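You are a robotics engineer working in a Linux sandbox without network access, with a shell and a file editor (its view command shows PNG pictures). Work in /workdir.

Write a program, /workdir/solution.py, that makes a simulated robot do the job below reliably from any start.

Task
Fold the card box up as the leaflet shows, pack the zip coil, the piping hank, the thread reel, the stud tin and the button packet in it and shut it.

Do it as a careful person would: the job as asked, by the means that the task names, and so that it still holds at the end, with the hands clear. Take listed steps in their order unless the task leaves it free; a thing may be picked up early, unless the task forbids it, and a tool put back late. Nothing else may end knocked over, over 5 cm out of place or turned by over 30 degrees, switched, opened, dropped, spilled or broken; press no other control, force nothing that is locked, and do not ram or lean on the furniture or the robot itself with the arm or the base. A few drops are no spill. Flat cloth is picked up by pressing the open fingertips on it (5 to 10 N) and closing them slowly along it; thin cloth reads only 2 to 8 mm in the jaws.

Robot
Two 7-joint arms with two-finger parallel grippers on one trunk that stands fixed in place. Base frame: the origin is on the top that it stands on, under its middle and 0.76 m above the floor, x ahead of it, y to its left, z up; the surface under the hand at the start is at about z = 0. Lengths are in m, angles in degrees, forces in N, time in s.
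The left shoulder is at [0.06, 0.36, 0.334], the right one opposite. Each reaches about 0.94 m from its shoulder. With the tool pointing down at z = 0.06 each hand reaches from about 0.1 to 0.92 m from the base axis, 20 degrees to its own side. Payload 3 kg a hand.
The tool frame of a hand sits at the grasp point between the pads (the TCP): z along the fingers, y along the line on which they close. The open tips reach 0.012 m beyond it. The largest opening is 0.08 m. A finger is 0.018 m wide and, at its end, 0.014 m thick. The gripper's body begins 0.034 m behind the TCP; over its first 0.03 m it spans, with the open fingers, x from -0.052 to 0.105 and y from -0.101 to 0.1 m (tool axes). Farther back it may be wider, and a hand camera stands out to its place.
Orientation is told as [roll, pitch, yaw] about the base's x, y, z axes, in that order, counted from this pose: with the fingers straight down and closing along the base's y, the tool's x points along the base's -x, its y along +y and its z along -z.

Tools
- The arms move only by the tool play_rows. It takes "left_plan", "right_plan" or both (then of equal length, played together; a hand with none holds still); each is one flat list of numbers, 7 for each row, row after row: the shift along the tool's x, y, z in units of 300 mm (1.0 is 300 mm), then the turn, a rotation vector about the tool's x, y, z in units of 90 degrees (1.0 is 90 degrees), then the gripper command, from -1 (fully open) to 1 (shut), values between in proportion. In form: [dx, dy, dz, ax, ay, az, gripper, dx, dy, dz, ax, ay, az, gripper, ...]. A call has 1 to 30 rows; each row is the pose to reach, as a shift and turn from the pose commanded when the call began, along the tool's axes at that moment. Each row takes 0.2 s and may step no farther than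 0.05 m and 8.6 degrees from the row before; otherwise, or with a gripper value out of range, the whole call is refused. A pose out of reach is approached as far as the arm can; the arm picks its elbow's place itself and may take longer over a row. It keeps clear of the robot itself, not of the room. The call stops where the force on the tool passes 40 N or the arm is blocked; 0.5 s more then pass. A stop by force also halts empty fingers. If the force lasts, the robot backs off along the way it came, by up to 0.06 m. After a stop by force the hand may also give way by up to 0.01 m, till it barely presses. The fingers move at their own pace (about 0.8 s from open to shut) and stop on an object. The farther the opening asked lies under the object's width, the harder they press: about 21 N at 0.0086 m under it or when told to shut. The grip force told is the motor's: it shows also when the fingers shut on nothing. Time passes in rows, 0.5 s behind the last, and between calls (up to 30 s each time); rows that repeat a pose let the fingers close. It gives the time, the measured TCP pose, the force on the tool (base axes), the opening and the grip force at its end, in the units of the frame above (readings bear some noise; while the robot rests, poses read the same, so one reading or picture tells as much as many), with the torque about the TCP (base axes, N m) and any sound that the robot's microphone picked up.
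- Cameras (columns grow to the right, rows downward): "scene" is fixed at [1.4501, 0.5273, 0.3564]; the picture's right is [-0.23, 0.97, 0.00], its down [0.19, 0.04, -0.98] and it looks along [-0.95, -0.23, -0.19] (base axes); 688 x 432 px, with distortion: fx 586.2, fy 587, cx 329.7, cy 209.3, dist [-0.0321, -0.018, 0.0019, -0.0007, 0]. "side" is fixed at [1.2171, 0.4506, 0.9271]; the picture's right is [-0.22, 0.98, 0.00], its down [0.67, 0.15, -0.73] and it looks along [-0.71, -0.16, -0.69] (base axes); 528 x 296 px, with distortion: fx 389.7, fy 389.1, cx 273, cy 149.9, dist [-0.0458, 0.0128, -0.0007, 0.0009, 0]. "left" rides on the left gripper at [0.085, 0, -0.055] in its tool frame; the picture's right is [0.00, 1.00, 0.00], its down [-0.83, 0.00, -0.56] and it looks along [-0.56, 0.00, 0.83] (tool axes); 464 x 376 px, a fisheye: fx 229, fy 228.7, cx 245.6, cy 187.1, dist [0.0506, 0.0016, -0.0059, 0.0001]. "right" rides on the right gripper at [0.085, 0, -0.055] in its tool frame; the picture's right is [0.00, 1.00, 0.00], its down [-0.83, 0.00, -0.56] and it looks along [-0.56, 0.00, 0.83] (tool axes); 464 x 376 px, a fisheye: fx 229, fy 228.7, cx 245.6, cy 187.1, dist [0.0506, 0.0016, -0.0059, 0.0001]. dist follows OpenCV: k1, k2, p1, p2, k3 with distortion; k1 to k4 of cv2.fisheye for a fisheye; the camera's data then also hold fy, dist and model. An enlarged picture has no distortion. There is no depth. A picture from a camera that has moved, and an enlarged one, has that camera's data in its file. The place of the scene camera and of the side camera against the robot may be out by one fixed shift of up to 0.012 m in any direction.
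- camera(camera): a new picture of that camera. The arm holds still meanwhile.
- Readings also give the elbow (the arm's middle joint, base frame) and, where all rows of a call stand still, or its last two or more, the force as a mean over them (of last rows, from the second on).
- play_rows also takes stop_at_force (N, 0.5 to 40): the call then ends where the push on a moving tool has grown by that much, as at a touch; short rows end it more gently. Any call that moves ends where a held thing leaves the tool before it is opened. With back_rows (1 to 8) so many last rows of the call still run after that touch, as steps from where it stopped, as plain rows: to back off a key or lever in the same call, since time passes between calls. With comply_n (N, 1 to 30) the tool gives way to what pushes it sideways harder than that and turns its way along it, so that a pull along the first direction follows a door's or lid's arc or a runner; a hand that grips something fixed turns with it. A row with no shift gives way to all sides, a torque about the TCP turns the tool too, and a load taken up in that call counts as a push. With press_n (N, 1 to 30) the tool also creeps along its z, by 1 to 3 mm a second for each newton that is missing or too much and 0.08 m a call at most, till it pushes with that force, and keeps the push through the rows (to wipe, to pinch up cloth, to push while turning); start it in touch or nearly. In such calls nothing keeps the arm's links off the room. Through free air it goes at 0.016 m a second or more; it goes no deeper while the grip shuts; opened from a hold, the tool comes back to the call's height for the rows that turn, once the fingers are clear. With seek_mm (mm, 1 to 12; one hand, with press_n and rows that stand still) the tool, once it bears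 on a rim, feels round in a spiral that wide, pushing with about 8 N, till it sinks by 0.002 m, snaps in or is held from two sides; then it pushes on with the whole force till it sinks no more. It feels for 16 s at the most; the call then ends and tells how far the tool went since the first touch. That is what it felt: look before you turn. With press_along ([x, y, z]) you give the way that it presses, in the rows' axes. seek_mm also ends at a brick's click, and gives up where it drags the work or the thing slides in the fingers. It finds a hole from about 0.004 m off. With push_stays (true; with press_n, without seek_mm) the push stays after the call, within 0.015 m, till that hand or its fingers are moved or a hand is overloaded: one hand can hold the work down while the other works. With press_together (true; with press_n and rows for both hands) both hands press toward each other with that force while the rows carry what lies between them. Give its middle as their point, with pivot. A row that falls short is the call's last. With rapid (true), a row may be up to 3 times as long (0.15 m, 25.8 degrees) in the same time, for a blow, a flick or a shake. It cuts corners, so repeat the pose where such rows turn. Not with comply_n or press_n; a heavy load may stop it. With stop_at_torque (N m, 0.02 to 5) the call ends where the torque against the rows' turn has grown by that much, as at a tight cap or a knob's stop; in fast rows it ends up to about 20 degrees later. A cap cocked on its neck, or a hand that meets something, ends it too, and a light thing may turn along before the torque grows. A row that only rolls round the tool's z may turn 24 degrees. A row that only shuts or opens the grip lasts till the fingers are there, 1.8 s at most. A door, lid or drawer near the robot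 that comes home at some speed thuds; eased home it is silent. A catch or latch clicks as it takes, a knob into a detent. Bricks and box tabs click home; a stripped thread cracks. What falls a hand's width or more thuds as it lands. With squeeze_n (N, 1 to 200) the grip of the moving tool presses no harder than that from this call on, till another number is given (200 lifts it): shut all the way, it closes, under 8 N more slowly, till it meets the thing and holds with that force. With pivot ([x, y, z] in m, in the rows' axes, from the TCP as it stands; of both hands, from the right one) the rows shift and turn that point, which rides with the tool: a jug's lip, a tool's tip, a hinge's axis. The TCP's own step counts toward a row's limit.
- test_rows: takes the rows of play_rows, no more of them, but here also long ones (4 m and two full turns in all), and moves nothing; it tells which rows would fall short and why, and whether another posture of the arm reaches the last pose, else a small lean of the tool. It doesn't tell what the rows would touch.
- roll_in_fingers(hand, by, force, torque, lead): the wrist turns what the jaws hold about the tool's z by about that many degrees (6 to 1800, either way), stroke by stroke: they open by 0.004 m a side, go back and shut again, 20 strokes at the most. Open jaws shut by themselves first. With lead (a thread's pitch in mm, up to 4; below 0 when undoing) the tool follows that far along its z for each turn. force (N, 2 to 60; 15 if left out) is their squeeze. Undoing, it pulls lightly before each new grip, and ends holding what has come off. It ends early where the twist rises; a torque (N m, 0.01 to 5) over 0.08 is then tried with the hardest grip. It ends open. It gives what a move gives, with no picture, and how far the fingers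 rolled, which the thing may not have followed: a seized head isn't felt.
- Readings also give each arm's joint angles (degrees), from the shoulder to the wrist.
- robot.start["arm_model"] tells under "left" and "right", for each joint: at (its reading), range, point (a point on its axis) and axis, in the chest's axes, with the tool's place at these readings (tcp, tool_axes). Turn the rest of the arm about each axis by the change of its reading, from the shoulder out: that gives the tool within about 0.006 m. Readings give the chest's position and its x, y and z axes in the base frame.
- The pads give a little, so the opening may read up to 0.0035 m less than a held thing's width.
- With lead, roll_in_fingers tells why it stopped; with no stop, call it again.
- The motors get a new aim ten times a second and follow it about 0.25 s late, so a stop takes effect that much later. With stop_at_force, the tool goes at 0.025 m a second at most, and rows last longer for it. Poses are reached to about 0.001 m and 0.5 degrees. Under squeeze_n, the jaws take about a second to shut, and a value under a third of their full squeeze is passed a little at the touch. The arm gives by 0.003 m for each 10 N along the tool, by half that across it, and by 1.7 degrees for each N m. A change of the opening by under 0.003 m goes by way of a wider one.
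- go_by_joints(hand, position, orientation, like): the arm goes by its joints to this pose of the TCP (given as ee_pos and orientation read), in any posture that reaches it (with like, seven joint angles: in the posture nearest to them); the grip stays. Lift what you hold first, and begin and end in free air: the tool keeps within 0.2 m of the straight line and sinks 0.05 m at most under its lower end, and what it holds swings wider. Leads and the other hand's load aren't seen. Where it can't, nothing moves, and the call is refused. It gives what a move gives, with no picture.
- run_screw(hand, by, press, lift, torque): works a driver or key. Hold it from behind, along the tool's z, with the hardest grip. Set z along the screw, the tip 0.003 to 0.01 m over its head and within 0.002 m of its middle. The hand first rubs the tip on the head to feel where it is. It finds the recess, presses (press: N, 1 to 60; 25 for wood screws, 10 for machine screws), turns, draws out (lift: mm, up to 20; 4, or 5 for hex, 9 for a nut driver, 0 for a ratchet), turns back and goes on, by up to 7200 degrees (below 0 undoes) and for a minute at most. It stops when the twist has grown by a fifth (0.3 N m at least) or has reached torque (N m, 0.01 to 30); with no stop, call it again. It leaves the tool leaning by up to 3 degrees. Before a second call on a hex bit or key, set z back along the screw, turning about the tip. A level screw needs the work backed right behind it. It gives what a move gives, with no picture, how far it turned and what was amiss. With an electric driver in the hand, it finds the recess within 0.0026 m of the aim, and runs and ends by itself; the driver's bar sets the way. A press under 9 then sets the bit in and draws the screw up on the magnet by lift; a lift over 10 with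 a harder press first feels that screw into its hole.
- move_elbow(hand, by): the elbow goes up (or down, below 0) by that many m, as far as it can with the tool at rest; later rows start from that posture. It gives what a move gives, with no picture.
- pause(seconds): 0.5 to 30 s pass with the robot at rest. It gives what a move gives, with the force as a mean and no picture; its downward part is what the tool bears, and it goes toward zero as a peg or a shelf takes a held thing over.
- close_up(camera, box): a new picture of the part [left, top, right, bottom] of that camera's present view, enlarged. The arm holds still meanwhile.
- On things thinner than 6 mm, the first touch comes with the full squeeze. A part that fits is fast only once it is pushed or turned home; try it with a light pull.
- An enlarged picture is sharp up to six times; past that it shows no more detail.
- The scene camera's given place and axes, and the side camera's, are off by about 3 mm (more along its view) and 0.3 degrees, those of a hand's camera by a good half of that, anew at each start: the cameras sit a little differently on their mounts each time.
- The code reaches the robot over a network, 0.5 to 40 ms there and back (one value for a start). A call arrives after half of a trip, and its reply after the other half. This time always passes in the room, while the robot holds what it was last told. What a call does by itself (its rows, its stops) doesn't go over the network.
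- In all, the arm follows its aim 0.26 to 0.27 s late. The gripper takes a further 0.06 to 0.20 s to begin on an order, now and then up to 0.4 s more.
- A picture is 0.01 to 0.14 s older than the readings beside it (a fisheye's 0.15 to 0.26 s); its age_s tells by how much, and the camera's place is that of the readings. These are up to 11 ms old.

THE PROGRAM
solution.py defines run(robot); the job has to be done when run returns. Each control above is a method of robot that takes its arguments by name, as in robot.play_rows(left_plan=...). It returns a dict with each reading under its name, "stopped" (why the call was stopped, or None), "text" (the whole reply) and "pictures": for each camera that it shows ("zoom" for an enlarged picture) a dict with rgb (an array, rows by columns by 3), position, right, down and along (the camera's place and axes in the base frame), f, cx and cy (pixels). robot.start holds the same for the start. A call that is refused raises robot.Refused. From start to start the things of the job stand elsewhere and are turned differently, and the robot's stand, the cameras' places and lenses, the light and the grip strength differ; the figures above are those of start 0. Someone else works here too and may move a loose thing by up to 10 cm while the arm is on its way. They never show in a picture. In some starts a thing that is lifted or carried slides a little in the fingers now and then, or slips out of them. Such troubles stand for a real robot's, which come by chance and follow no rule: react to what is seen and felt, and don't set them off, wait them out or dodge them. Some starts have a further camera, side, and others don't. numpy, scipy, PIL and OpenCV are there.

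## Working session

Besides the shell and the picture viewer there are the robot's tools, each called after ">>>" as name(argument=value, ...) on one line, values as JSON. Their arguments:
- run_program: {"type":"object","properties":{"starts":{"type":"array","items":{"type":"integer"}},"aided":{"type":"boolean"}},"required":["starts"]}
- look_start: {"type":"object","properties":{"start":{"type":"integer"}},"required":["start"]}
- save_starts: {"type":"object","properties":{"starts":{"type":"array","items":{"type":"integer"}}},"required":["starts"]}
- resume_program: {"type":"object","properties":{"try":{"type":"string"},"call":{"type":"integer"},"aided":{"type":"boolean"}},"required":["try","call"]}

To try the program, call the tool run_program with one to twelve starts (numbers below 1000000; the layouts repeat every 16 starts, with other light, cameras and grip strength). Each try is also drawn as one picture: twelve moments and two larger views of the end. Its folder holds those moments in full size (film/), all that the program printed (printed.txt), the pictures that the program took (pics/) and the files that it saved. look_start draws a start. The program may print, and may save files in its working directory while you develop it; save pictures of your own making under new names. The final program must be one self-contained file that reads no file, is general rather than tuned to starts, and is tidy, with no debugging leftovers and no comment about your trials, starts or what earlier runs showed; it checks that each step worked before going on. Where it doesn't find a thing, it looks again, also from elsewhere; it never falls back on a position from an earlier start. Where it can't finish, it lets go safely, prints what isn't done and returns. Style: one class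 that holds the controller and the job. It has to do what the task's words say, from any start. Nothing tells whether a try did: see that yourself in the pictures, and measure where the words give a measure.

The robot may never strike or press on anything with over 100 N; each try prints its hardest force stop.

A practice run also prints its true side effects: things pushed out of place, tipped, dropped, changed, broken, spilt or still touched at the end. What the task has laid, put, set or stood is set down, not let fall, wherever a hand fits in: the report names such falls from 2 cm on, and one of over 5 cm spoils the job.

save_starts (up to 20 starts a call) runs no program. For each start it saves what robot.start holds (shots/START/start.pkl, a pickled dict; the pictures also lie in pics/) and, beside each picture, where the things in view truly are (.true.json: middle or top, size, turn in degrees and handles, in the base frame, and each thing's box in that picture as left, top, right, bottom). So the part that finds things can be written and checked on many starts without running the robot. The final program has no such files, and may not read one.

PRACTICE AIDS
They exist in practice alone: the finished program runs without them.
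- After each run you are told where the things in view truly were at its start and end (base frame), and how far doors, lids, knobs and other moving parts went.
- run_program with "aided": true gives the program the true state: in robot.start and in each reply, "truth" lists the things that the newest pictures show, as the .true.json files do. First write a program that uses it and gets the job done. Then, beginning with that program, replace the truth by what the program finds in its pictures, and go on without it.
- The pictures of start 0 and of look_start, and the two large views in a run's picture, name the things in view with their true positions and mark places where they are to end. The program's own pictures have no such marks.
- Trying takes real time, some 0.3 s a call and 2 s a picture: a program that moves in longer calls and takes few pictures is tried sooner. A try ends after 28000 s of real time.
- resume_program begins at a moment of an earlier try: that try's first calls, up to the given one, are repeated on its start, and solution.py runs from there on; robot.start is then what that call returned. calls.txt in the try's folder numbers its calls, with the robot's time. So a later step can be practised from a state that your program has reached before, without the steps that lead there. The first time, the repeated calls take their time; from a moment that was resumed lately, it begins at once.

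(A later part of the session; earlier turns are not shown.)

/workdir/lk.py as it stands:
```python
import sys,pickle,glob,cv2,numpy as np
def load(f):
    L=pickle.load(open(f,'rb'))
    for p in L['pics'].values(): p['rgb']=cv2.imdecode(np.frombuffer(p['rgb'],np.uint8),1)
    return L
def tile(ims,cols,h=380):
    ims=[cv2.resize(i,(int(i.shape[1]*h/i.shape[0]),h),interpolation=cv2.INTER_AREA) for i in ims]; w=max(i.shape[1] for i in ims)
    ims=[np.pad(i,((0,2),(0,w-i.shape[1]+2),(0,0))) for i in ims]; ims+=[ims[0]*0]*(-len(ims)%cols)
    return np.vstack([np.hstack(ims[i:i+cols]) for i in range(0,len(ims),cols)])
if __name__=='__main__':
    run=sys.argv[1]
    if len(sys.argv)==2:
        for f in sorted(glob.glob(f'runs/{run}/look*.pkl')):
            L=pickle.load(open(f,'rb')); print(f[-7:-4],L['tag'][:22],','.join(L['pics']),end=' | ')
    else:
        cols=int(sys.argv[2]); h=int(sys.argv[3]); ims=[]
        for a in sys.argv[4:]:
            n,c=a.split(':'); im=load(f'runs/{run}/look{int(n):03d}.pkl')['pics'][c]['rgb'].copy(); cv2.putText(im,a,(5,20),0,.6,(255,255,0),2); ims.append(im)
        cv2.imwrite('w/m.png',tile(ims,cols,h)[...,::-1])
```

>>> run_program(starts=[59,62,63,69], aided=true)

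```text
start 59: the program ran to its end; ended at 1091 s after 670 calls; force stops 0; side effects: none; picture: runs/075_start59/film.png
truly, at the start (base frame, m): card box middle [0.243, 0.34, 0.002], turned 90.0 degrees; zip coil middle [0.742, 0.274, 0.017], turned 152.0 degrees; card box inside top [0.241, 0.34, 0.003], turned 90.0 degrees; piping hank middle [0.7, 0.195, 0.016], turned 152.0 degrees; thread reel middle [0.656, 0.275, 0.018], turned 152.0 degrees; stud tin middle [0.606, 0.177, 0.015], turned 152.0 degrees; button packet middle [0.655, 0.112, 0.016], turned 152.0 degrees; card box right front ear middle [0.355, 0.468, 0.002], turned to -0.0 degrees (shut 90.0, open 0.0); card box inner wall middle [0.415, 0.34, 0.002], turned to -0.0 degrees (shut 90.0, open 0.0); card box wall top middle [0.386, 0.34, 0.002], turned to -0.0 degrees (shut 90.0, open 0.0); card box front wall middle [0.356, 0.34, 0.002], turned to -0.0 degrees (shut 90.0, open 0.0); card box right side middle [0.243, 0.468, 0.002], turned to 0.0 degrees (shut 90.0, open 0.0); notions tray middle [0.668, 0.212, 0.006], turned 152.0 degrees; iron heat dial middle [0.92, 0.065, 0.087], turned to 0.0 degrees (shut 0.0, open 270.0); swivel cord sleeve middle [0.92, -0.058, 0.094], turned to 0.0 degrees (shut 0.0, open 360.0); card box left front ear middle [0.355, 0.212, 0.002], turned to -0.0 degrees (shut 90.0, open 0.0)
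truly, at the end (base frame, m): card box middle [0.415, 0.41, 0.002], turned -35.0 degrees; zip coil middle [0.357, 0.401, 0.016], turned -20.0 degrees; card box inside top [0.416, 0.412, 0.003], turned -35.0 degrees; piping hank middle [0.402, 0.463, 0.015], turned -35.0 degrees; thread reel middle [0.426, 0.404, 0.017], turned -63.0 degrees; stud tin middle [0.427, 0.35, 0.014], turned 26.0 degrees; button packet middle [0.48, 0.425, 0.015], turned -35.0 degrees; card box lid middle [0.419, 0.416, 0.051], turned to 94.6 degrees (shut 90.0, open 0.0); card box wall top middle [0.367, 0.342, 0.055], turned to 85.0 degrees (shut 90.0, open 0.0); card box back wall middle [0.466, 0.482, 0.028], turned to 87.7 degrees (shut 90.0, open 0.0); card box inner wall middle [0.369, 0.345, 0.029], turned to 94.2 degrees (shut 90.0, open 0.0); card box lid flap middle [0.372, 0.349, 0.026], turned to 85.2 degrees (shut 90.0, open 0.0); card box left lid wing middle [0.339, 0.47, 0.03], turned to 90.9 degrees (shut 90.0, open 0.0); card box front wall middle [0.365, 0.339, 0.028], turned to 89.5 degrees (shut 90.0, open 0.0); card box right lid wing middle [0.497, 0.358, 0.03], turned to 89.5 degrees (shut 90.0, open 0.0); card box left side middle [0.332, 0.469, 0.028], turned to 89.8 degrees (shut 90.0, open 0.0)
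truly, parts that move: card box right front ear turns from 90 (shut) to 0 (open) degrees: -0 at the start, -61.3 to 149.5 on the way, 89.6 at the end; card box inner wall turns from 90 (shut) to 0 (open) degrees: -0 at the start, -0 to 109 on the way, 94.2 at the end; card box wall top turns from 90 (shut) to 0 (open) degrees: -0 at the start, -0.3 to 97.1 on the way, 85 at the end; card box front wall turns from 90 (shut) to 0 (open) degrees: -0 at the start, -1.6 to 90.5 on the way, 89.5 at the end; card box right side turns from 90 (shut) to 0 (open) degrees: 0 at the start, 0 to 158.3 on the way, 89.9 at the end; iron heat dial turns from 0 (shut) to 270 (open) degrees: 0 at the start, 0 to 0 on the way, 0 at the end; swivel cord sleeve turns from 0 (shut) to 360 (open) degrees: 0 at the start, 0 to 0 on the way, 0 at the end; card box left front ear turns from 90 (shut) to 0 (open) degrees: -0 at the start, -61.5 to 150 on the way, 89.6 at the end
The box is folded, packed and shut.

start 62: the program ran to its end; ended at 1081 s after 632 calls; force stops 1, the hardest at 47 N; side effects: none; picture: runs/075_start62/film.png
truly, at the start (base frame, m): card box middle [0.271, 0.178, 0.002], turned 73.0 degrees; zip coil middle [0.681, 0.175, 0.017], turned 39.0 degrees; card box inside top [0.269, 0.178, 0.003], turned 73.0 degrees; piping hank middle [0.625, 0.245, 0.016], turned 39.0 degrees; thread reel middle [0.716, 0.254, 0.018], turned 39.0 degrees; stud tin middle [0.645, 0.339, 0.015], turned 39.0 degrees; button packet middle [0.565, 0.319, 0.016], turned 39.0 degrees; card box inner wall middle [0.436, 0.128, 0.002], turned to -0.0 degrees (shut 90.0, open 0.0); card box wall top middle [0.408, 0.137, 0.002], turned to -0.0 degrees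 (shut 90.0, open 0.0); card box front wall middle [0.379, 0.145, 0.002], turned to -0.0 degrees (shut 90.0, open 0.0); leaflet middle [0.328, -0.099, 0.133], turned -175.0 degrees; card box left front ear middle [0.342, 0.023, 0.002], turned to -0.0 degrees (shut 90.0, open 0.0); notions tray middle [0.653, 0.268, 0.006], turned 39.0 degrees; card box right side middle [0.308, 0.301, 0.002], turned to 0.0 degrees (shut 90.0, open 0.0); card box right front ear middle [0.415, 0.268, 0.002], turned to -0.0 degrees (shut 90.0, open 0.0); card box right back ear middle [0.2, 0.333, 0.002], turned to 0.0 degrees (shut 90.0, open 0.0)
truly, at the end (base frame, m): card box middle [0.369, 0.199, 0.002], turned -47.0 degrees; zip coil middle [0.31, 0.203, 0.016], turned -173.0 degrees; card box inside top [0.37, 0.2, 0.003], turned -47.0 degrees; piping hank middle [0.369, 0.256, 0.015], turned -47.0 degrees; thread reel middle [0.379, 0.19, 0.017], turned -69.0 degrees; stud tin middle [0.368, 0.139, 0.014], turned -158.0 degrees; button packet middle [0.433, 0.201, 0.015], turned 132.0 degrees; card box wall top middle [0.307, 0.142, 0.055], turned to 83.0 degrees (shut 90.0, open 0.0); card box front wall middle [0.305, 0.14, 0.028], turned to 89.5 degrees (shut 90.0, open 0.0); card box inner wall middle [0.31, 0.145, 0.029], turned to 96.2 degrees (shut 90.0, open 0.0); card box lid flap middle [0.313, 0.148, 0.026], turned to 85.2 degrees (shut 90.0, open 0.0); card box left front ear middle [0.259, 0.195, 0.028], turned to 89.6 degrees (shut 90.0, open 0.0); card box right front ear middle [0.356, 0.089, 0.028], turned to 89.6 degrees (shut 90.0, open 0.0); leaflet middle [0.328, -0.099, 0.133], turned -175.0 degrees; card box lid middle [0.374, 0.204, 0.051], turned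 to 94.6 degrees (shut 90.0, open 0.0); card box back wall middle [0.433, 0.258, 0.028], turned to 87.7 degrees (shut 90.0, open 0.0)
truly, parts that move: card box inner wall turns from 90 (shut) to 0 (open) degrees: -0 at the start, -0 to 114.4 on the way, 96.2 at the end; card box wall top turns from 90 (shut) to 0 (open) degrees: -0 at the start, -0.2 to 98.5 on the way, 83 at the end; card box front wall turns from 90 (shut) to 0 (open) degrees: -0 at the start, -3.3 to 90.5 on the way, 89.5 at the end; card box left front ear turns from 90 (shut) to 0 (open) degrees: -0 at the start, -73.1 to 150 on the way, 89.6 at the end; card box right side turns from 90 (shut) to 0 (open) degrees: 0 at the start, 0 to 160.3 on the way, 89.9 at the end; card box right front ear turns from 90 (shut) to 0 (open) degrees: -0 at the start, -77.2 to 146.6 on the way, 89.6 at the end; card box right back ear turns from 90 (shut) to 0 (open) degrees: 0 at the start, -74 to 172 on the way, 89.5 at the end; card box left back ear turns from 90 (shut) to 0 (open) degrees: 0 at the start, -76.2 to 172 on the way, 89.5 at the end
The box is folded, packed and shut.

start 63: the program ran to its end; ended at 1087 s after 648 calls; force stops 1, the hardest at 43 N; side effects: none; picture: runs/075_start63/film.png
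truly, at the start (base frame, m): card box middle [0.228, 0.276, 0.002], turned 93.0 degrees; zip coil middle [0.563, 0.291, 0.017], turned -143.0 degrees; card box inside top [0.226, 0.276, 0.003], turned 93.0 degrees; piping hank middle [0.617, 0.219, 0.016], turned -143.0 degrees; thread reel middle [0.526, 0.214, 0.018], turned -143.0 degrees; stud tin middle [0.594, 0.127, 0.015], turned -143.0 degrees; button packet middle [0.674, 0.143, 0.016], turned -143.0 degrees; notions tray middle [0.588, 0.197, 0.006], turned -143.0 degrees; leaflet middle [0.344, -0.152, 0.133], turned -161.0 degrees; card box right front ear middle [0.333, 0.41, 0.002], turned to -0.0 degrees (shut 90.0, open 0.0); card box left front ear middle [0.347, 0.154, 0.002], turned to -0.0 degrees (shut 90.0, open 0.0); iron heat dial middle [0.87, -0.035, 0.087], turned to 0.0 degrees (shut 0.0, open 270.0); iron middle [0.87, -0.02, 0.084], turned -90.0 degrees; swivel cord sleeve middle [0.87, -0.158, 0.094], turned to 0.0 degrees (shut 0.0, open 360.0); card box right side middle [0.221, 0.404, 0.002], turned to 0.0 degrees (shut 90.0, open 0.0); card box inner wall middle [0.4, 0.285, 0.002], turned to -0.0 degrees (shut 90.0, open 0.0)
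truly, at the end (base frame, m): card box middle [0.34, 0.319, 0.002], turned -35.0 degrees; zip coil middle [0.279, 0.308, 0.016], turned 92.0 degrees; card box inside top [0.341, 0.32, 0.003], turned -35.0 degrees; piping hank middle [0.327, 0.374, 0.015], turned 145.0 degrees; thread reel middle [0.35, 0.312, 0.017], turned 137.0 degrees; stud tin middle [0.35, 0.257, 0.014], turned -13.0 degrees; button packet middle [0.404, 0.333, 0.015], turned -36.0 degrees; card box wall top middle [0.292, 0.25, 0.055], turned to 81.5 degrees (shut 90.0, open 0.0); card box front wall middle [0.29, 0.248, 0.028], turned to 89.5 degrees (shut 90.0, open 0.0); card box inner wall middle [0.294, 0.253, 0.029], turned to 97.6 degrees (shut 90.0, open 0.0); card box lid flap middle [0.296, 0.257, 0.026], turned to 86.2 degrees (shut 90.0, open 0.0); card box left front ear middle [0.233, 0.292, 0.028], turned to 89.6 degrees (shut 90.0, open 0.0); card box right front ear middle [0.351, 0.209, 0.028], turned to 89.6 degrees (shut 90.0, open 0.0); card box lid middle [0.344, 0.324, 0.051], turned to 93.7 degrees (shut 90.0, open 0.0); card box back wall middle [0.39, 0.39, 0.028], turned to 88.6 degrees (shut 90.0, open 0.0); card box left back ear middle [0.326, 0.425, 0.028], turned to 97.2 degrees (shut 90.0, open 0.0)
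truly, parts that move: card box right front ear turns from 90 (shut) to 0 (open) degrees: -0 at the start, -47.1 to 149.7 on the way, 89.6 at the end; card box left front ear turns from 90 (shut) to 0 (open) degrees: -0 at the start, -62.1 to 149.8 on the way, 89.6 at the end; iron heat dial turns from 0 (shut) to 270 (open) degrees: 0 at the start, 0 to 0 on the way, 0 at the end; swivel cord sleeve turns from 0 (shut) to 360 (open) degrees: 0 at the start, 0 to 0 on the way, 0 at the end; card box right side turns from 90 (shut) to 0 (open) degrees: 0 at the start, 0 to 153.1 on the way, 89.9 at the end; card box inner wall turns from 90 (shut) to 0 (open) degrees: -0 at the start, -1.1 to 107.6 on the way, 97.6 at the end; card box left side turns from 90 (shut) to 0 (open) degrees: 0 at the start, 0 to 158.4 on the way, 89.9 at the end; card box left back ear turns from 90 (shut) to 0 (open) degrees: 0 at the start, -69.6 to 172 on the way, 97.2 at the end
The box is folded, packed and shut.

start 69: the program ran to its end; ended at 1412 s after 821 calls; force stops 5, the hardest at 43 N; side effects: none; picture: runs/075_start69/film.png
truly, at the start (base frame, m): card box middle [0.252, 0.215, 0.002], turned 62.0 degrees; zip coil middle [0.52, 0.127, 0.017], turned 2.0 degrees; card box inside top [0.25, 0.216, 0.003], turned 62.0 degrees; piping hank middle [0.517, 0.217, 0.016], turned 2.0 degrees; thread reel middle [0.594, 0.169, 0.018], turned 2.0 degrees; stud tin middle [0.589, 0.279, 0.015], turned 2.0 degrees; button packet middle [0.513, 0.312, 0.016], turned 2.0 degrees; card box right front ear middle [0.411, 0.277, 0.002], turned to -0.0 degrees (shut 90.0, open 0.0); notions tray middle [0.553, 0.218, 0.006], turned 2.0 degrees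; card box right side middle [0.311, 0.329, 0.002], turned to 0.0 degrees (shut 90.0, open 0.0); card box inner wall middle [0.405, 0.136, 0.002], turned to -0.0 degrees (shut 90.0, open 0.0); card box wall top middle [0.379, 0.149, 0.002], turned to -0.0 degrees (shut 90.0, open 0.0); leaflet middle [0.313, -0.113, 0.133], turned 166.0 degrees; card box front wall middle [0.352, 0.163, 0.002], turned to -0.0 degrees (shut 90.0, open 0.0); card box right back ear middle [0.211, 0.381, 0.002], turned to 0.0 degrees (shut 90.0, open 0.0); card box left front ear middle [0.292, 0.05, 0.002], turned to -0.0 degrees (shut 90.0, open 0.0)
truly, at the end (base frame, m): card box middle [0.294, 0.272, 0.002], turned -30.0 degrees; zip coil middle [0.235, 0.256, 0.016], turned -103.0 degrees; card box inside top [0.295, 0.274, 0.003], turned -30.0 degrees; piping hank middle [0.274, 0.326, 0.015], turned 150.0 degrees; thread reel middle [0.302, 0.263, 0.017], turned -74.0 degrees; stud tin middle [0.31, 0.21, 0.014], turned 166.0 degrees; button packet middle [0.355, 0.291, 0.015], turned 151.0 degrees; card box lid flap middle [0.418, 0.488, 0.153], turned to 58.1 degrees (shut 90.0, open 0.0); card box wall top middle [0.253, 0.2, 0.055], turned to 80.4 degrees (shut 90.0, open 0.0); card box left lid wing middle [0.302, 0.479, 0.092], turned to 91.4 degrees (shut 90.0, open 0.0); card box lid middle [0.392, 0.442, 0.075], turned to 27.1 degrees (shut 90.0, open 0.0); card box right lid wing middle [0.474, 0.382, 0.091], turned to 78.3 degrees (shut 90.0, open 0.0); card box left back ear middle [0.272, 0.379, 0.028], turned to 94.1 degrees (shut 90.0, open 0.0); card box right back ear middle [0.398, 0.306, 0.029], turned to 94.5 degrees (shut 90.0, open 0.0); card box left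 side middle [0.206, 0.323, 0.028], turned to 90.0 degrees (shut 90.0, open 0.0); card box right side middle [0.383, 0.222, 0.028], turned to 88.8 degrees (shut 90.0, open 0.0)
truly, parts that move: card box right front ear turns from 90 (shut) to 0 (open) degrees: -0 at the start, -72.8 to 149.9 on the way, 89.6 at the end; card box right side turns from 90 (shut) to 0 (open) degrees: 0 at the start, 0 to 161.4 on the way, 88.8 at the end; card box inner wall turns from 90 (shut) to 0 (open) degrees: -0 at the start, -1.2 to 109.6 on the way, 98.8 at the end; card box wall top turns from 90 (shut) to 0 (open) degrees: -0 at the start, -0.2 to 98 on the way, 80.4 at the end; card box front wall turns from 90 (shut) to 0 (open) degrees: -0 at the start, -0.9 to 90.5 on the way, 89.5 at the end; card box right back ear turns from 90 (shut) to 0 (open) degrees: 0 at the start, -78.8 to 172 on the way, 94.5 at the end; card box left front ear turns from 90 (shut) to 0 (open) degrees: -0 at the start, -61.2 to 150 on the way, 89.6 at the end; card box left side turns from 90 (shut) to 0 (open) degrees: 0 at the start, 0 to 158.1 on the way, 90 at the end
Stopped: it didn't manage to shut the lid. Not done: shutting the lid
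```

```bash
cd /workdir; cp -r src old/src_b6; for s in 69 59; do echo == $s; sed -n '/fold the inner wall/,$p' runs/075_start$s/out.txt | cut -c1-200; done
```

```text
== 69
fold the inner wall
  slide [  0.331   0.311 -78.32 ] -> [   0.315    0.295 -108.   ] room 0.011 cpu=66
   L32 #287 t=497 q0.56   [   0.315    0.296 -107.877] moved 1 TRUE RFE:88
  #287 right works, clear 0.013 [  0.   0. -90.] hold [-0.115  0.06   0.018] [  0.  35. 180.]
   L34 #299 t=509 q0.57  FW:37 WT:15 IW:3 LS:82 LFE:77 LBE:93 RS:92 RFE:90 RBE:94 [   0.314    0.296 -107.972] moved 1
  #306 right works, clear 0.013 [  0.   0. -90.] hold [-0.115  0.06   0.018] [  0.  35. 180.]
   top 0.0714 [-1.6 -3.8  8.8]
   L36 peak F [ 4.1 -0.4  8.8] H [ 4.1 -3.1 21.1] w 0.0633 FW:90 WT:69 IW:14 LFE:98 RS:92 RFE:90 RBE:95 [ 0.001  0.001 -0.069]
25 17 9 8 8 9 !! heard: click, click
   L37 peak F [ 9.3  2.8 24.5] H [ 4.9 -1.7 19.9] w 0.0095 FW:90 WT:82 IW:99 LFE:90 RS:91 RFE:90 RBE:95 [ 0.001  0.    -0.069]
   L38 #332 t=560 q0.54  FW:90 WT:82 IW:98 LS:90 LFE:90 LBE:95 RS:90 RFE:90 RBE:93 [   0.315    0.296 -107.737] moved 1
fold the tuck
  slide [   0.315    0.296 -107.737] -> [  0.255   0.43  102.   ] room 0.010 cpu=95
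  #365 right works, clear 0.013 [-8.  0.  0.] hold [-0.161 -0.047  0.018] [ -0.  20. -45.]
   crack 11.2
   L44 #376 t=649 q0.60  FW:90 WT:82 IW:98 tuck:9 LS:90 LFE:90 LBE:94 RS:90 RFE:90 RBE:94 [  0.254   0.432 102.14 ] moved 1
   L45 #386 t=664 q0.64  FW:90 WT:82 IW:98 tuck:53 LS:90 LFE:90 LBE:95 RS:90 RFE:90 RBE:94 [  0.253   0.432 102.058] moved 0
fold the left wing
  slide [  0.253   0.432 102.058] -> [ 0.27   0.385 96.   ] room 0.008 cpu=170
  #405 left works, clear 0.009 [ 0.  0. 90.] hold [-0.23   0.055  0.018] [-14.   0.  45.]
   crack -0.4
   L49 #417 t=754 q0.65  FW:90 WT:82 IW:98 tuck:56 LS:90 LW:4 LFE:90 LBE:95 RS:90 RFE:90 RBE:94 [ 0.268  0.387 95.979] moved 2
   L50 #427 t=775 q0.63  FW:90 WT:82 IW:98 tuck:57 LS:90 LW:92 LFE:90 LBE:94 RS:90 RFE:90 RBE:94 [ 0.268  0.387 96.156] moved 1
fold the right wing
  slide [ 0.268  0.387 96.156] -> [ 0.345  0.37  90.   ] room 0.015 cpu=210
  #445 right works, clear 0.018 [  0.   0. -90.] hold [-0.249 -0.067  0.021] [15. 19. 95.]
   crack 16.8
   L54 #457 t=838 q0.61  FW:90 WT:82 IW:98 tuck:55 LS:90 LW:92 LFE:90 LBE:93 RS:90 RW:7 RFE:90 RBE:93 [ 0.346  0.372 89.675] moved 1
   L55 #469 t=861 q0.58  FW:90 WT:82 IW:98 tuck:55 LS:90 LW:91 LFE:90 LBE:94 RS:90 RW:88 RFE:90 RBE:94 [ 0.346  0.371 89.742] moved 1
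fold the back wall
  slide [ 0.346  0.371 89.742] -> [  0.315   0.34  102.   ] room 0.007 cpu=227
  #489 right works, clear 0.005 [0. 5. 0.] hold [-0.005 -0.102  0.043] [  0. -30. 180.]
   L59 peak F [-1.4  0.4 -1.4] H [ 4.1  1.2 21.8] w 0.0028 FW:90 WT:82 IW:98 lid:8 tuck:56 LS:90 LFE:90 LBE:95 RW:89 [ 0.001 -0.    -1.044]
   L60 #506 t=930 q0.55  FW:90 WT:82 IW:98 BW:20 tuck:55 LS:90 LW:92 LFE:90 LBE:94 RS:90 RW:88 RFE:90 RBE:93 [  0.318   0.339 101.88 ] moved 3
pack the thread reel
  slide [  0.318   0.339 101.88 ] -> [0.36  0.145 0.   ] room 0.011 cpu=253
  #523 left works, clear 0.018 [0. 0. 0.]
   grip 0.037
pack the button packet
  #540 left works, clear 0.018 [10.  0.  0.]
   grip 0.0539
pack the piping hank
  #557 left works, clear 0.018 [0. 0. 0.]
   grip 0.0516
pack the stud tin
  #574 left works, clear 0.018 [0. 0. 0.]
   L76 stud tin True score 0.43 err 33 
pack the stud tin
  #583 left works, clear 0.018 [0. 0. 0.]
   grip 0.0483
pack the zip coil
  #600 left works, clear 0.018 [0. 0. 0.]
   grip 0.0483
   L85 #624 t=1103 q0.61   [0.359 0.145 0.269] moved 1 TRUE RBE:95
shut the lid
  slide [0.359 0.145 0.269] -> [  0.315   0.13  186.   ] room 0.008 cpu=277
   L91 #630 t=1116 q0.58   [0.359 0.146 0.256] moved 1 TRUE RBE:95
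  #645 left works, clear 0.009 [ 0.  0. 90.] hold [ 0.152 -0.035  0.026] [  0.   0. -90.]
   L94 peak F [-2.3 -0.3  4. ] H [ 4.  -0.6  1.2] w 0.0801 FW:90 WT:81 IW:98 lid:55 tuck:74 LW:92 LFE:90 RFE:90 [-0.003 -0.     0.41 ]
   L95 peak F [-0.9 -0.2  0.7] H [ 0.4 -0.1 -0.2] w 0.0801 FW:90 WT:81 IW:98 BW:49 lid:65 LW:92 LFE:90 LBE:94 RFE:90 [ 0.001 -0.     0.41 ]
STOP #657 stopped in row 21 (left hand): the force on the tool passed its limit at 43 N (the re
   L96 #668 t=1185 q0.53  FW:90 WT:82 IW:98 BW:18 lid:20 tuck:61 LS:90 LW:99 LFE:90 LBE:105 RS:90 RW:89 RFE:90 RBE:93 [  0.275   0.13  190.718] moved 49 TRUE lid:25 LW:92 LBE:94
shut the lid
  slide [  0.275   0.13  190.718] -> [  0.315   0.31  240.   ] room 0.003 cpu=288
  #687 left works, clear 0.013 [-4.  0. 90.] hold [0.152 0.    0.026] [  0.   0. -90.]
   L100 peak F [-0.3 -0.6 -0.3] H [-0.4 -0.6 -0.1] w 0.08 FW:90 WT:81 IW:98 BW:31 lid:40 tuck:58 LFE:90 RW:87 RFE:90 [0.001 0.002 0.207]
   L101 peak F [-1.  -0.9  0.6] H [0.6 0.6 1.2] w 0.08 FW:90 WT:81 IW:98 BW:50 lid:65 LFE:90 LBE:94 RFE:90 RBE:95 [0.001 0.002 0.207]
STOP #699 stopped in row 18 (left hand): the force on the tool passed its limit at 43 N (the re
   L102 #707 t=1244 q0.60  FW:90 WT:82 IW:98 BW:14 lid:29 tuck:59 LS:90 LW:92 LFE:90 LBE:93 RS:90 RW:96 RFE:90 RBE:93 [  0.289   0.259 240.144] moved 59 TRUE RW:82
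shut the lid
  slide [  0.289   0.259 240.144] -> [  0.315   0.31  240.   ] room 0.011 cpu=298
   L103 #711 t=1254 q0.61   [  0.289   0.258 240.31 ] moved 1 TRUE RW:82
   L104 #720 t=1265 q0.59   [  0.314   0.309 240.562] moved 1 TRUE RW:82
  #725 left works, clear 0.013 [-8.  0. 90.] hold [0.152 0.    0.026] [  0.   0. -90.]
   L106 peak F [0.2 0.5 0. ] H [-0.4 -0.2  0.1] w 0.08 FW:90 WT:81 IW:99 BW:32 lid:41 tuck:58 LW:92 LFE:90 RFE:90 [-0.     0.002 -0.521]
   L107 peak F [-1.5  0.2 -0.2] H [ 0.5 -0.3  1.3] w 0.08 FW:90 WT:81 IW:99 BW:49 lid:65 LFE:90 LBE:94 RFE:90 RBE:95 [-0.     0.002  0.479]
STOP #737 stopped in row 18 (left hand): the force on the tool passed its limit at 43 N (the re
   L108 #745 t=1299 q0.60  FW:90 WT:82 IW:98 BW:13 lid:30 tuck:56 LS:90 LW:91 LFE:90 LBE:93 RS:90 RW:96 RFE:90 RBE:91 [  0.291   0.265 240.601] moved 50 TRUE RW:81
shut the lid
  slide [  0.291   0.265 240.601] -> [  0.315   0.31  240.   ] room 0.012 cpu=307
   L109 #749 t=1309 q0.60   [  0.292   0.264 240.748] moved 1 TRUE RW:81
   L110 #758 t=1319 q0.58   [  0.314   0.31  240.272] moved 1 TRUE RW:81
  #763 left works, clear 0.013 [-8.  0. 90.] hold [0.152 0.    0.026] [ 0.  0. 90.]
   L112 peak F [-1.1 -0.1  0.1] H [-0.5  0.7  0. ] w 0.0798 FW:90 WT:80 IW:99 BW:32 lid:41 tuck:58 LW:92 LFE:90 RFE:90 [ 0.     0.001 -0.209]
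   L113 peak F [-0.5 -1.2  1.1] H [-0.3  0.1  0.1] w 0.0798 FW:90 WT:80 IW:99 BW:50 lid:65 LFE:90 LBE:94 RFE:90 RBE:95 [0.    0.001 0.791]
STOP #775 stopped in row 18 (left hand): the force on the tool passed its limit at 42 N (the re
   L114 #783 t=1355 q0.59  FW:90 WT:82 IW:98 BW:13 lid:30 tuck:57 LS:90 LW:99 LFE:90 LBE:93 RS:90 RW:80 RFE:90 RBE:95 [  0.293   0.271 240.176] moved 44 TRUE LW:92
shut the lid
  slide [  0.293   0.271 240.176] -> [  0.315   0.31  240.   ] room 0.012 cpu=317
  #801 left works, clear 0.013 [-8.  0. 90.] hold [0.152 0.    0.026] [  0.   0. -90.]
   L118 peak F [-1.1 -0.4 -0.4] H [0.3 0.1 0. ] w 0.0798 FW:90 WT:80 IW:99 BW:31 lid:41 tuck:58 LW:92 LFE:90 RFE:90 [-0.     0.001 -0.458]
   L119 peak F [-1.2 -0.2  1. ] H [ 1.2 -0.   0.1] w 0.0798 FW:90 WT:80 IW:99 BW:50 lid:64 LFE:90 LBE:94 RFE:90 RBE:94 [-0.     0.001  0.542]
STOP #813 stopped in row 19 (left hand): the force on the tool passed its limit at 42 N (the re
   L120 #821 t=1412 q0.59  FW:90 WT:82 IW:98 BW:16 lid:28 tuck:60 LS:90 LW:92 LFE:90 LBE:93 RS:90 RW:79 RFE:90 RBE:96 [  0.294   0.271 240.45 ] moved 43
Stopped: it didn't manage to shut the lid. Not done: shutting the lid
== 59
fold the inner wall
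  slide [   0.383    0.387 -145.051] -> [ 0.465  0.46  54.   ] room 0.017 cpu=46
  #228 left works, clear 0.017 [ 0.  0. 90.] hold [-0.23  -0.     0.015] [  0.   0. -45.]
   L26 #240 t=405 q0.53  FW:31 WT:16 IW:9 LS:90 LFE:80 LBE:94 RS:90 RFE:88 RBE:90 [ 0.465  0.463 54.115] moved 2 TRUE LFE:87
   L28 #252 t=415 q0.54  FW:32 WT:14 IW:7 LS:90 LFE:85 LBE:94 RS:90 RFE:90 RBE:91 [ 0.466  0.463 54.149] moved 1
  #257 left works, clear 0.017 [ 0.  0. 90.] hold [-0.23  -0.     0.015] [  0.   0. -45.]
   top 0.0705 [2.  2.9 5.2]
   L30 peak F [3.5 0.1 5.2] H [-4.5 -2.  21.2] w 0.063 FW:90 WT:74 IW:12 LFE:90 RFE:90 [ 0.001  0.001 -0.324]
24 20 13 9 8 9 !! heard: click, click
   L31 peak F [-2.3  0.8 25.1] H [-4.6 -1.  19.3] w 0.0093 FW:90 WT:84 IW:96 LFE:90 RFE:90 [ 0.001  0.001 -0.324]
   L32 #285 t=462 q0.58  FW:90 WT:82 IW:98 LS:90 LFE:90 LBE:93 RS:90 RFE:90 RBE:91 [ 0.466  0.464 54.222] moved 2
fold the tuck
  #290 right works, clear 0.011 [15.  0.  0.] hold [-0.162  0.05   0.018] [  0. -20. 180.]
   crack 8.6
   L34 #302 t=491 q0.56  FW:90 WT:82 IW:98 tuck:9 LS:90 LFE:90 LBE:93 RS:90 RFE:90 RBE:90 [ 0.469  0.466 53.547] moved 5
   L35 #312 t=506 q0.62  FW:90 WT:82 IW:98 tuck:53 LS:90 LFE:90 LBE:93 RS:90 RFE:90 RBE:91 [ 0.469  0.465 53.529] moved 1 TRUE tuck:58
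fold the left wing
  slide [ 0.469  0.465 53.529] -> [  0.33    0.505 126.   ] room 0.023 cpu=80
   L36 #316 t=534 q0.59   [ 0.47   0.465 53.499] moved 1 TRUE tuck:58
  #330 left works, clear 0.018 [ 8.  0. 90.] hold [-0.246  0.055  0.018] [-14.   0. -45.]
   L39 #342 t=572 q0.53  FW:90 WT:82 IW:98 tuck:58 LS:90 LW:-2 LFE:90 LBE:94 RS:90 RFE:90 RBE:92 [  0.331   0.508 126.227] moved 3
fold the left wing
  #347 left works, clear 0.018 [ 8.  0. 90.] hold [-0.246  0.055  0.018] [-14.   0. -45.]
   crack 9.9
   L41 #359 t=604 q0.50  FW:90 WT:82 IW:98 tuck:55 LS:90 LW:11 LFE:90 LBE:91 RS:90 RFE:90 RBE:89 [  0.33    0.512 126.393] moved 4
   L42 #370 t=626 q0.51  FW:90 WT:82 IW:98 tuck:57 LS:90 LW:81 LFE:90 LBE:93 RS:90 RFE:90 RBE:92 [  0.329   0.51  126.582] moved 3
fold the left wing
  #375 left works, clear 0.018 [15. -8. 90.] hold [-0.246  0.055  0.018] [-14.   0. -45.]
   L44 #393 t=682 q0.51  FW:90 WT:82 IW:98 tuck:57 LS:90 LW:92 LFE:90 LBE:94 RS:90 RFE:90 RBE:92 [  0.331   0.51  126.713] moved 1
fold the right wing
  #399 right works, clear 0.018 [  0.   0. -90.] hold [-0.249 -0.028  0.021] [ 15. -19.  85.]
   crack 0.0
   L46 #411 t=711 q0.48  FW:90 WT:82 IW:98 tuck:56 LS:90 LW:92 LFE:90 LBE:93 RS:90 RFE:90 RBE:92 [  0.334   0.513 126.593] moved 5
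   crack 14.7
   L47 #419 t=722 q0.49  FW:90 WT:82 IW:98 tuck:56 LS:90 LW:92 LFE:90 LBE:93 RS:90 RW:7 RFE:90 RBE:92 [  0.336   0.515 126.437] moved 3
   L48 #433 t=747 q0.53  FW:90 WT:82 IW:98 tuck:57 LS:90 LW:91 LFE:90 LBE:94 RS:90 RW:94 RFE:90 RBE:92 [  0.335   0.514 126.198] moved 1
fold the back wall
  slide [  0.335   0.514 126.198] -> [  0.375   0.4   240.   ] room 0.011 cpu=140
  #451 left works, clear 0.018 [  0. -25.   0.] hold [0.015 0.102 0.043] [  0. -30. 180.]
   L52 #465 t=797 q0.51  FW:90 WT:82 IW:98 lid:-1 tuck:57 LS:90 LW:88 LFE:90 LBE:95 RS:90 RW:96 RFE:90 RBE:92 [  0.375   0.401 240.271] moved 1
fold the back wall
  #470 left works, clear 0.018 [  0. -25.   0.] hold [0.015 0.102 0.043] [  0. -30. 180.]
   L54 peak F [-2.  -0.7  0.5] H [ 3.1  0.7 20. ] w 0.0027 FW:90 WT:85 IW:94 lid:7 tuck:58 RS:90 RW:90 RFE:90 RBE:93 [ 0.001  0.002 -0.33 ]
   L55 #490 t=833 q0.49  FW:90 WT:82 IW:98 BW:21 lid:-1 tuck:59 LS:90 LW:89 LFE:90 LBE:94 RS:90 RW:91 RFE:90 RBE:91 [  0.376   0.403 240.349] moved 2
   L55 button packet True score 0.43 err 2 
pack the thread reel
  slide [  0.376   0.403 240.349] -> [ 0.42  0.43 90.  ] room 0.018 cpu=168
   L57 #508 t=879 q0.54   [ 0.42   0.428 90.252] moved 2 TRUE LW:91
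  #508 left works, clear 0.018 [  0.   0. 180.]
   L59 thread reel True score 0.37 err 2 
   grip 0.037
pack the button packet
  #525 left works, clear 0.018 [-10.   0. 180.]
   grip 0.0537
pack the stud tin
  #544 left works, clear 0.018 [  0.   0. 180.]
   L67 stud tin True score 0.35 err 1 
   grip 0.048
   L69 stud tin True score 0.30 err 3 packed
pack the piping hank
  #561 left works, clear 0.018 [  0.   0. 180.]
   grip 0.0514
pack the zip coil
  #578 left works, clear 0.018 [  0.   0. 180.]
   grip 0.0482
   L79 thread reel True score 0.30 err 1 packed
   L83 stud tin True score 0.27 err 3 packed
shut the lid
  slide [ 0.421  0.429 90.371] -> [  0.42    0.415 234.   ] room 0.017 cpu=189
   L84 #604 t=1006 q0.53   [ 0.421  0.429 90.258] moved 1 TRUE LW:91
  #618 left works, clear 0.013 [  0.   0. -90.] hold [0.152 0.    0.026] [  0.   0. -90.]
   L87 peak F [-1.   0.7 -0.7] H [ 0.1 -0.1  0.1] w 0.0799 FW:90 WT:85 IW:94 BW:54 lid:6 tuck:58 LW:91 LFE:90 RFE:90 [ 0.001 -0.    -0.389]
   L88 peak F [-1.2 -0.1  0.6] H [ 0.5  1.  -0.1] w 0.0798 FW:90 WT:85 IW:94 BW:85 lid:8 LFE:90 LBE:94 RFE:90 RBE:93 [ 0.001 -0.    -0.389]
   L89 peak F [-2.8 -0.7  1.3] H [ 2.   1.  -0.5] w 0.0795 FW:90 WT:85 IW:94 BW:91 lid:45 LFE:90 LBE:94 RFE:90 RBE:94 [-0.001 -0.001  0.611]
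   L90 peak F [-1.  -1.5  1.5] H [-0.9  1.1 -0.1] w 0.0799 WT:85 BW:91 lid:62 LS:90 LW:91 LBE:94 RS:90 RW:90 RBE:94 [-0.003 -0.004  0.611]
   tuck 72 [1.8 1.6 4.7] [-1.6 -1.5 -1.9]
   tuck 77 [2.  2.4 6.7] [-1.9 -3.  -1.9]
   tuck 81 [ 2.1  5.5 10.1] [-3.3 -3.7 -3.8]
   tuck 84 [2.2 3.7 9. ] [-2.4 -4.3 -3.1]
   tuck 86 [3.2 4.7 8. ] [-2.4 -4.7 -2.1]
   tuck 88 [0.3 0.9 1.5] [ 0.2 -0.7  0.8]
   L91 peak F [-0.9 -0.3  1.5] H [0.5 0.6 0.8] w 0.08 FW:90 WT:85 IW:94 BW:90 lid:87 tuck:92 LW:91 LBE:94 RBE:94 [-0.003 -0.005  0.611]
   L92 peak F [ 1.6 -1.3 16.4] H [ 0.1  0.3 -0.7] w 0.0799 FW:90 WT:85 IW:94 BW:88 lid:95 LW:91 LBE:90 RW:90 RBE:90 [-0.003 -0.005  0.611]
   L93 peak F [ 0.3 -0.5 -0.3] H [-0.5  0.2  0. ] w 0.0799 FW:90 WT:85 IW:94 BW:88 lid:95 LW:91 LBE:90 RW:90 RBE:90 [-0.003 -0.005  0.611]
   L94 #670 t=1091 q0.58  FW:90 WT:82 IW:98 BW:89 lid:90 tuck:56 LS:90 LW:90 LFE:90 LBE:73 RS:90 RW:77 RFE:90 RBE:72 [  0.415   0.411 234.854] moved 6 TRUE tuck:85 RW:90
The box is folded, packed and shut.
```

View /workdir/runs/075_start59/film.png

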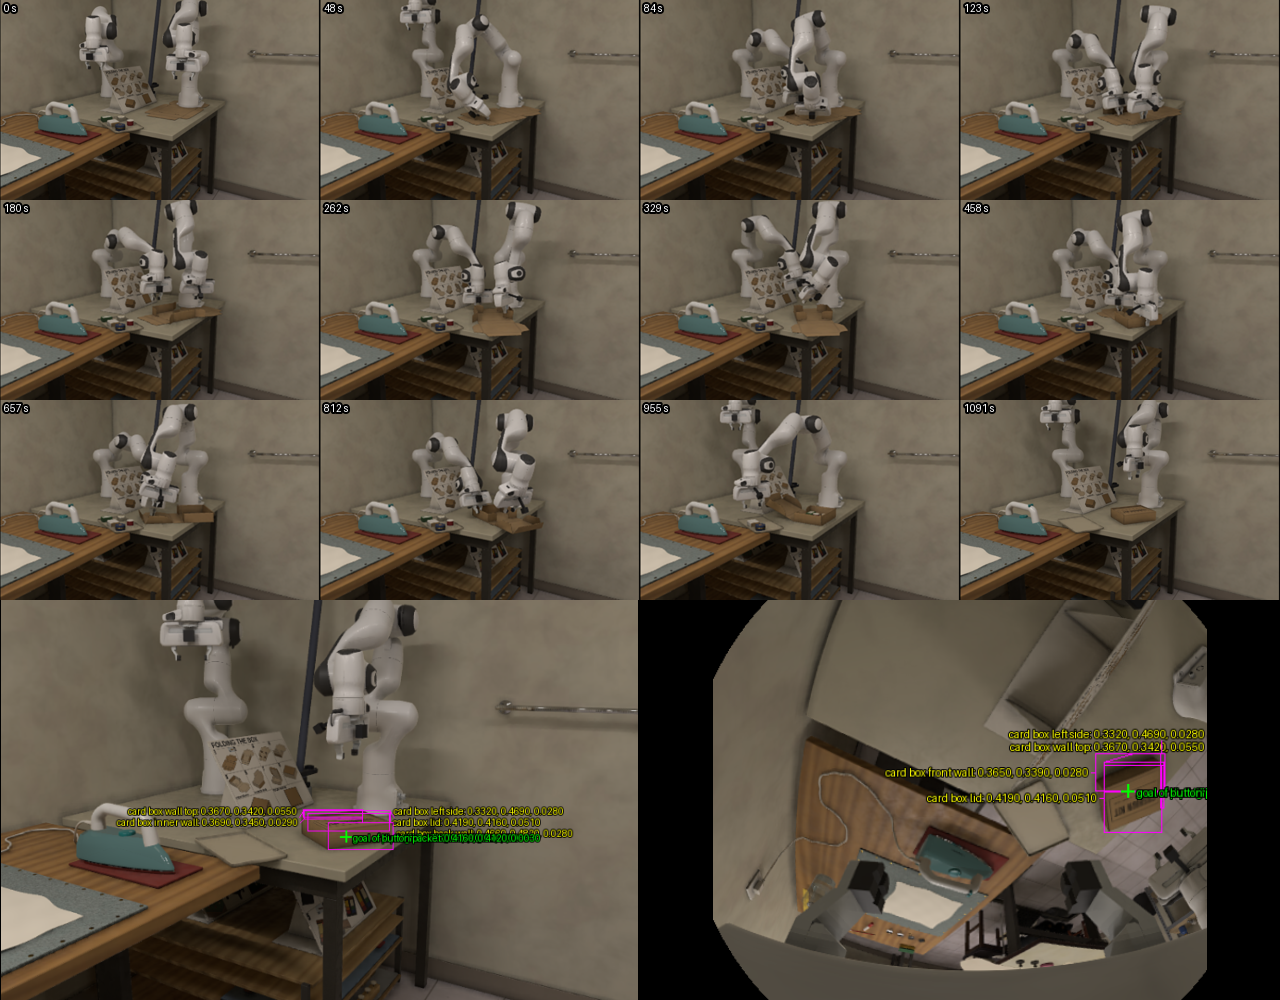

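```bash
cd /workdir; timeout 60 python3 lk.py 075_start69 3 420 93:zoom 94:zoom 94:left 95:zoom 96:zoom 100:zoom; for s in 62 63; do echo == $s; sed -n '/fold the back wall/,$p' runs/075_start$s/out.txt | cut -c1-170; done
```

```text
== 62
fold the back wall
  slide [ 0.379  0.386 96.103] -> [  0.345   0.295 240.   ] room 0.009 cpu=170
  #432 left works, clear 0.018 [  0. -25.   0.] hold [0.015 0.102 0.043] [  0. -30. 180.]
   L49 peak F [-2.6  1.1 -7.6] H [ 1.3 -0.6 19.8] w 0.003 FW:90 WT:83 IW:96 tuck:58 RS:90 RW:90 RFE:90 RBE:94 [ 0.002  0.003 -0.077]
   L50 #451 t=818 q0.53  FW:90 WT:82 IW:98 BW:24 tuck:58 LS:90 LW:88 LFE:90 LBE:93 RS:90 RW:86 RFE:90 RBE:92 [  0.347   0.298 240.358] moved 4
   L50 piping hank True score 0.96 err 4 
pack the thread reel
  slide [  0.347   0.298 240.358] -> [ 0.42   0.235 30.   ] room 0.010 cpu=195
  #469 left works, clear 0.018 [  0.   0. 180.]
   grip 0.0368
   L55 #481 t=883 q0.49   [ 0.42   0.235 30.292] moved 0 TRUE LBE:94
pack the button packet
  #486 left works, clear 0.018 [10.  0.  0.]
   grip 0.0539
pack the stud tin
  #503 left works, clear 0.018 [  0.   0. 180.]
   grip 0.0481
pack the piping hank
  #520 left works, clear 0.018 [  0.   0. 180.]
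   grip 0.0513
pack the zip coil
  #537 left works, clear 0.018 [0. 0. 0.]
   grip 0.0493
shut the lid
  slide [ 0.419  0.235 30.376] -> [   0.375    0.205 -138.   ] room 0.010 cpu=215
   L79 #563 t=991 q0.56   [ 0.42   0.235 30.276] moved 1 TRUE RBE:94
  #581 left works, clear 0.012 [ 0.  0. 90.] hold [0.152 0.    0.026] [  0.   0. -90.]
   L82 peak F [-0.2  0.2  0. ] H [ 0.6  0.4 -0.2] w 0.08 FW:90 WT:83 IW:96 lid:4 tuck:59 LW:90 LFE:90 RW:86 RFE:90 [ 0.     0.001 -0.258]
   L83 peak F [-0.9 -0.3  0.6] H [-0.1 -0.4  0. ] w 0.08 FW:90 WT:83 IW:96 BW:84 lid:8 LFE:90 LBE:94 RFE:90 RBE:94 [ 0.     0.001 -0.258]
   L84 peak F [-3.7 -1.   0.7] H [2.4 0.3 0.1] w 0.0797 FW:90 WT:83 IW:96 BW:91 lid:45 LFE:90 LBE:94 RFE:90 RBE:94 [-0.001 -0.    -0.258]
   L85 peak F [-2.4  0.9  0.6] H [ 0.5 -1.  -0.6] w 0.0801 FW:90 BW:91 lid:62 LS:90 LW:90 LBE:94 RS:90 RW:88 RBE:94 [-0.005 -0.002  0.742]
   tuck 72 [4.2 0.5 5.7] [-0.6 -1.  -2.6]
   tuck 77 [1.4 3.8 8. ] [-3.4 -2.  -2.5]
   tuck 81 [ 2.6  6.8 10.1] [-3.  -3.4 -3.4]
   tuck 84 [4.4 4.  9.1] [-3.1 -3.2 -2.6]
   tuck 86 [2.8 5.9 9.1] [-3.9 -3.9 -2.5]
   tuck 88 [-0.3  1.6  2.1] [ 0.  -0.5 -0.5]
   L86 peak F [-0.9 -1.4  2.1] H [ 0.3  0.4 -0.5] w 0.0802 FW:90 WT:83 IW:96 BW:89 lid:88 tuck:92 LW:90 LBE:94 RBE:94 [-0.006 -0.004  0.742]
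   L87 peak F [-0.5 -0.8 15.2] H [-0.5 -0.2  0.2] w 0.0802 FW:90 WT:83 IW:96 BW:88 lid:95 LW:89 LBE:90 RW:88 RBE:90 [-0.005 -0.005  0.742]
   L88 peak F [-0.3 -0.5 -0.3] H [-0.6  0.  -0.1] w 0.0802 FW:90 WT:83 IW:96 BW:88 lid:95 LW:89 LBE:90 RW:88 RBE:90 [-0.005 -0.005  0.742]
   L89 #632 t=1081 q0.62  FW:90 WT:82 IW:98 BW:88 lid:91 tuck:53 LS:90 LW:78 LFE:90 LBE:91 RS:90 RW:85 RFE:90 RBE:93 [   0.369    0.199 -137.186] moved 8 TRUE tuck:85
The box is folded, packed and shut.
== 63
fold the back wall
  #438 right works, clear 0.018 [0. 5. 0.] hold [-0.005 -0.102  0.043] [  0. -30. 180.]
   L52 peak F [-0.8  0.9  1.9] H [-1.6  0.3 19.3] w 0.0031 FW:90 WT:82 IW:98 lid:8 tuck:58 LS:90 LW:90 LFE:90 LBE:97 [-0.    -0.002 -0.065]
   L53 #455 t=816 q0.59  FW:90 WT:82 IW:98 BW:22 lid:-1 tuck:56 LS:90 LW:88 LFE:90 LBE:99 RS:90 RW:86 RFE:90 RBE:96 [ 0.316  0.325 96.001] moved 1
pack the thread reel
  slide [ 0.316  0.325 96.001] -> [ 0.435  0.415 42.   ] room 0.013 cpu=203
  #476 left works, clear 0.018 [0. 0. 0.]
   grip 0.0371
pack the button packet
  #493 left works, clear 0.018 [10.  0.  0.]
   grip 0.054
pack the piping hank
  #510 left works, clear 0.018 [  0.   0. 180.]
   grip 0.0514
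pack the stud tin
  #527 left works, clear 0.018 [0. 0. 0.]
   L68 stud tin True score 0.27 err 2 
   L69 stud tin True score 0.30 err 34 
pack the stud tin
  #536 left works, clear 0.018 [0. 0. 0.]
   grip 0.0481
pack the zip coil
  #553 left works, clear 0.018 [  0.   0. 180.]
   grip 0.0493
   L76 #565 t=978 q0.56   [ 0.433  0.417 42.164] moved 1 TRUE LBE:97
shut the lid
  slide [ 0.433  0.418 42.097] -> [  0.345   0.325 234.   ] room 0.013 cpu=223
!! left hand out of reach, approached as far as the arm can: row 2 (row 2: the arm would meet the robot's body; short by 0.011 m and 0.0 degrees)
!! left hand out of reach, approached as far as the arm can: row 2 (row 2: the arm would meet the robot's body; short by 0.02 m and 0.0 degrees)
  #597 left works, clear 0.013 [ 0.  0. 90.] hold [0.152 0.    0.026] [  0.   0. -90.]
   L87 peak F [-0.5  0.3 -0.2] H [-0.6 -0.2  0.5] w 0.0802 FW:90 WT:81 IW:98 BW:54 lid:6 tuck:58 LW:87 LFE:90 RFE:90 [ 0.001  0.001 -0.366]
   L88 peak F [-1.   0.2  0.3] H [ 0.3 -0.6  0. ] w 0.0802 FW:90 WT:81 IW:98 BW:85 lid:8 LFE:90 LBE:97 RFE:90 RBE:97 [ 0.002  0.001 -0.366]
   L89 peak F [-4.   0.4  1.1] H [ 2.8 -0.3  1.6] w 0.0797 FW:90 WT:82 IW:98 BW:91 lid:46 LFE:90 LBE:97 RFE:90 RBE:97 [-0.     0.     0.634]
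   L90 peak F [-1.4  1.1  2.3] H [ 0.3  0.7 -1.2] w 0.0801 FW:90 BW:91 lid:61 LS:90 LW:88 LBE:97 RS:90 RW:88 RBE:97 [-0.003 -0.004  0.634]
   tuck 72 [1.7 2.7 4.8] [-1.  -1.4 -1.2]
   tuck 77 [1.8 3.4 8.4] [-2.  -2.9 -2.6]
   tuck 81 [ 0.6  6.3 11.5] [-2.4 -4.3 -3.5]
   tuck 84 [3.4 4.2 9. ] [-2.7 -3.8 -3.8]
   tuck 86 [2.6 5.7 8. ] [-3.  -3.5 -2.5]
   tuck 88 [0.5 0.  2. ] [-0.5  0.2  0. ]
   L91 peak F [-0.3  0.4  2. ] H [ 0.1 -0.5  0. ] w 0.0797 FW:90 WT:82 IW:98 BW:91 lid:86 tuck:93 LBE:97 RW:88 RBE:97 [-0.004 -0.006  0.634]
   L92 peak F [-2.  -3.7 17. ] H [ 0.5 -0.2 -0.4] w 0.0798 FW:90 WT:82 IW:98 BW:89 lid:94 LW:88 LBE:97 RW:88 RBE:97 [-0.004 -0.006  0.634]
   L93 peak F [ 0.1 -0.2 -0.3] H [-0.  -0.5  0. ] w 0.0798 FW:90 WT:82 IW:98 BW:89 lid:94 tuck:86 LBE:97 RW:88 RBE:97 [-0.004 -0.006  0.634]
   L94 #648 t=1087 q0.63  FW:90 WT:82 IW:98 BW:88 lid:90 tuck:52 LS:90 LW:80 LFE:90 LBE:97 RS:90 RW:79 RFE:90 RBE:96 [  0.34    0.318 234.904] moved 9 TRUE tuck:86
The box is folded, packed and shut.
```

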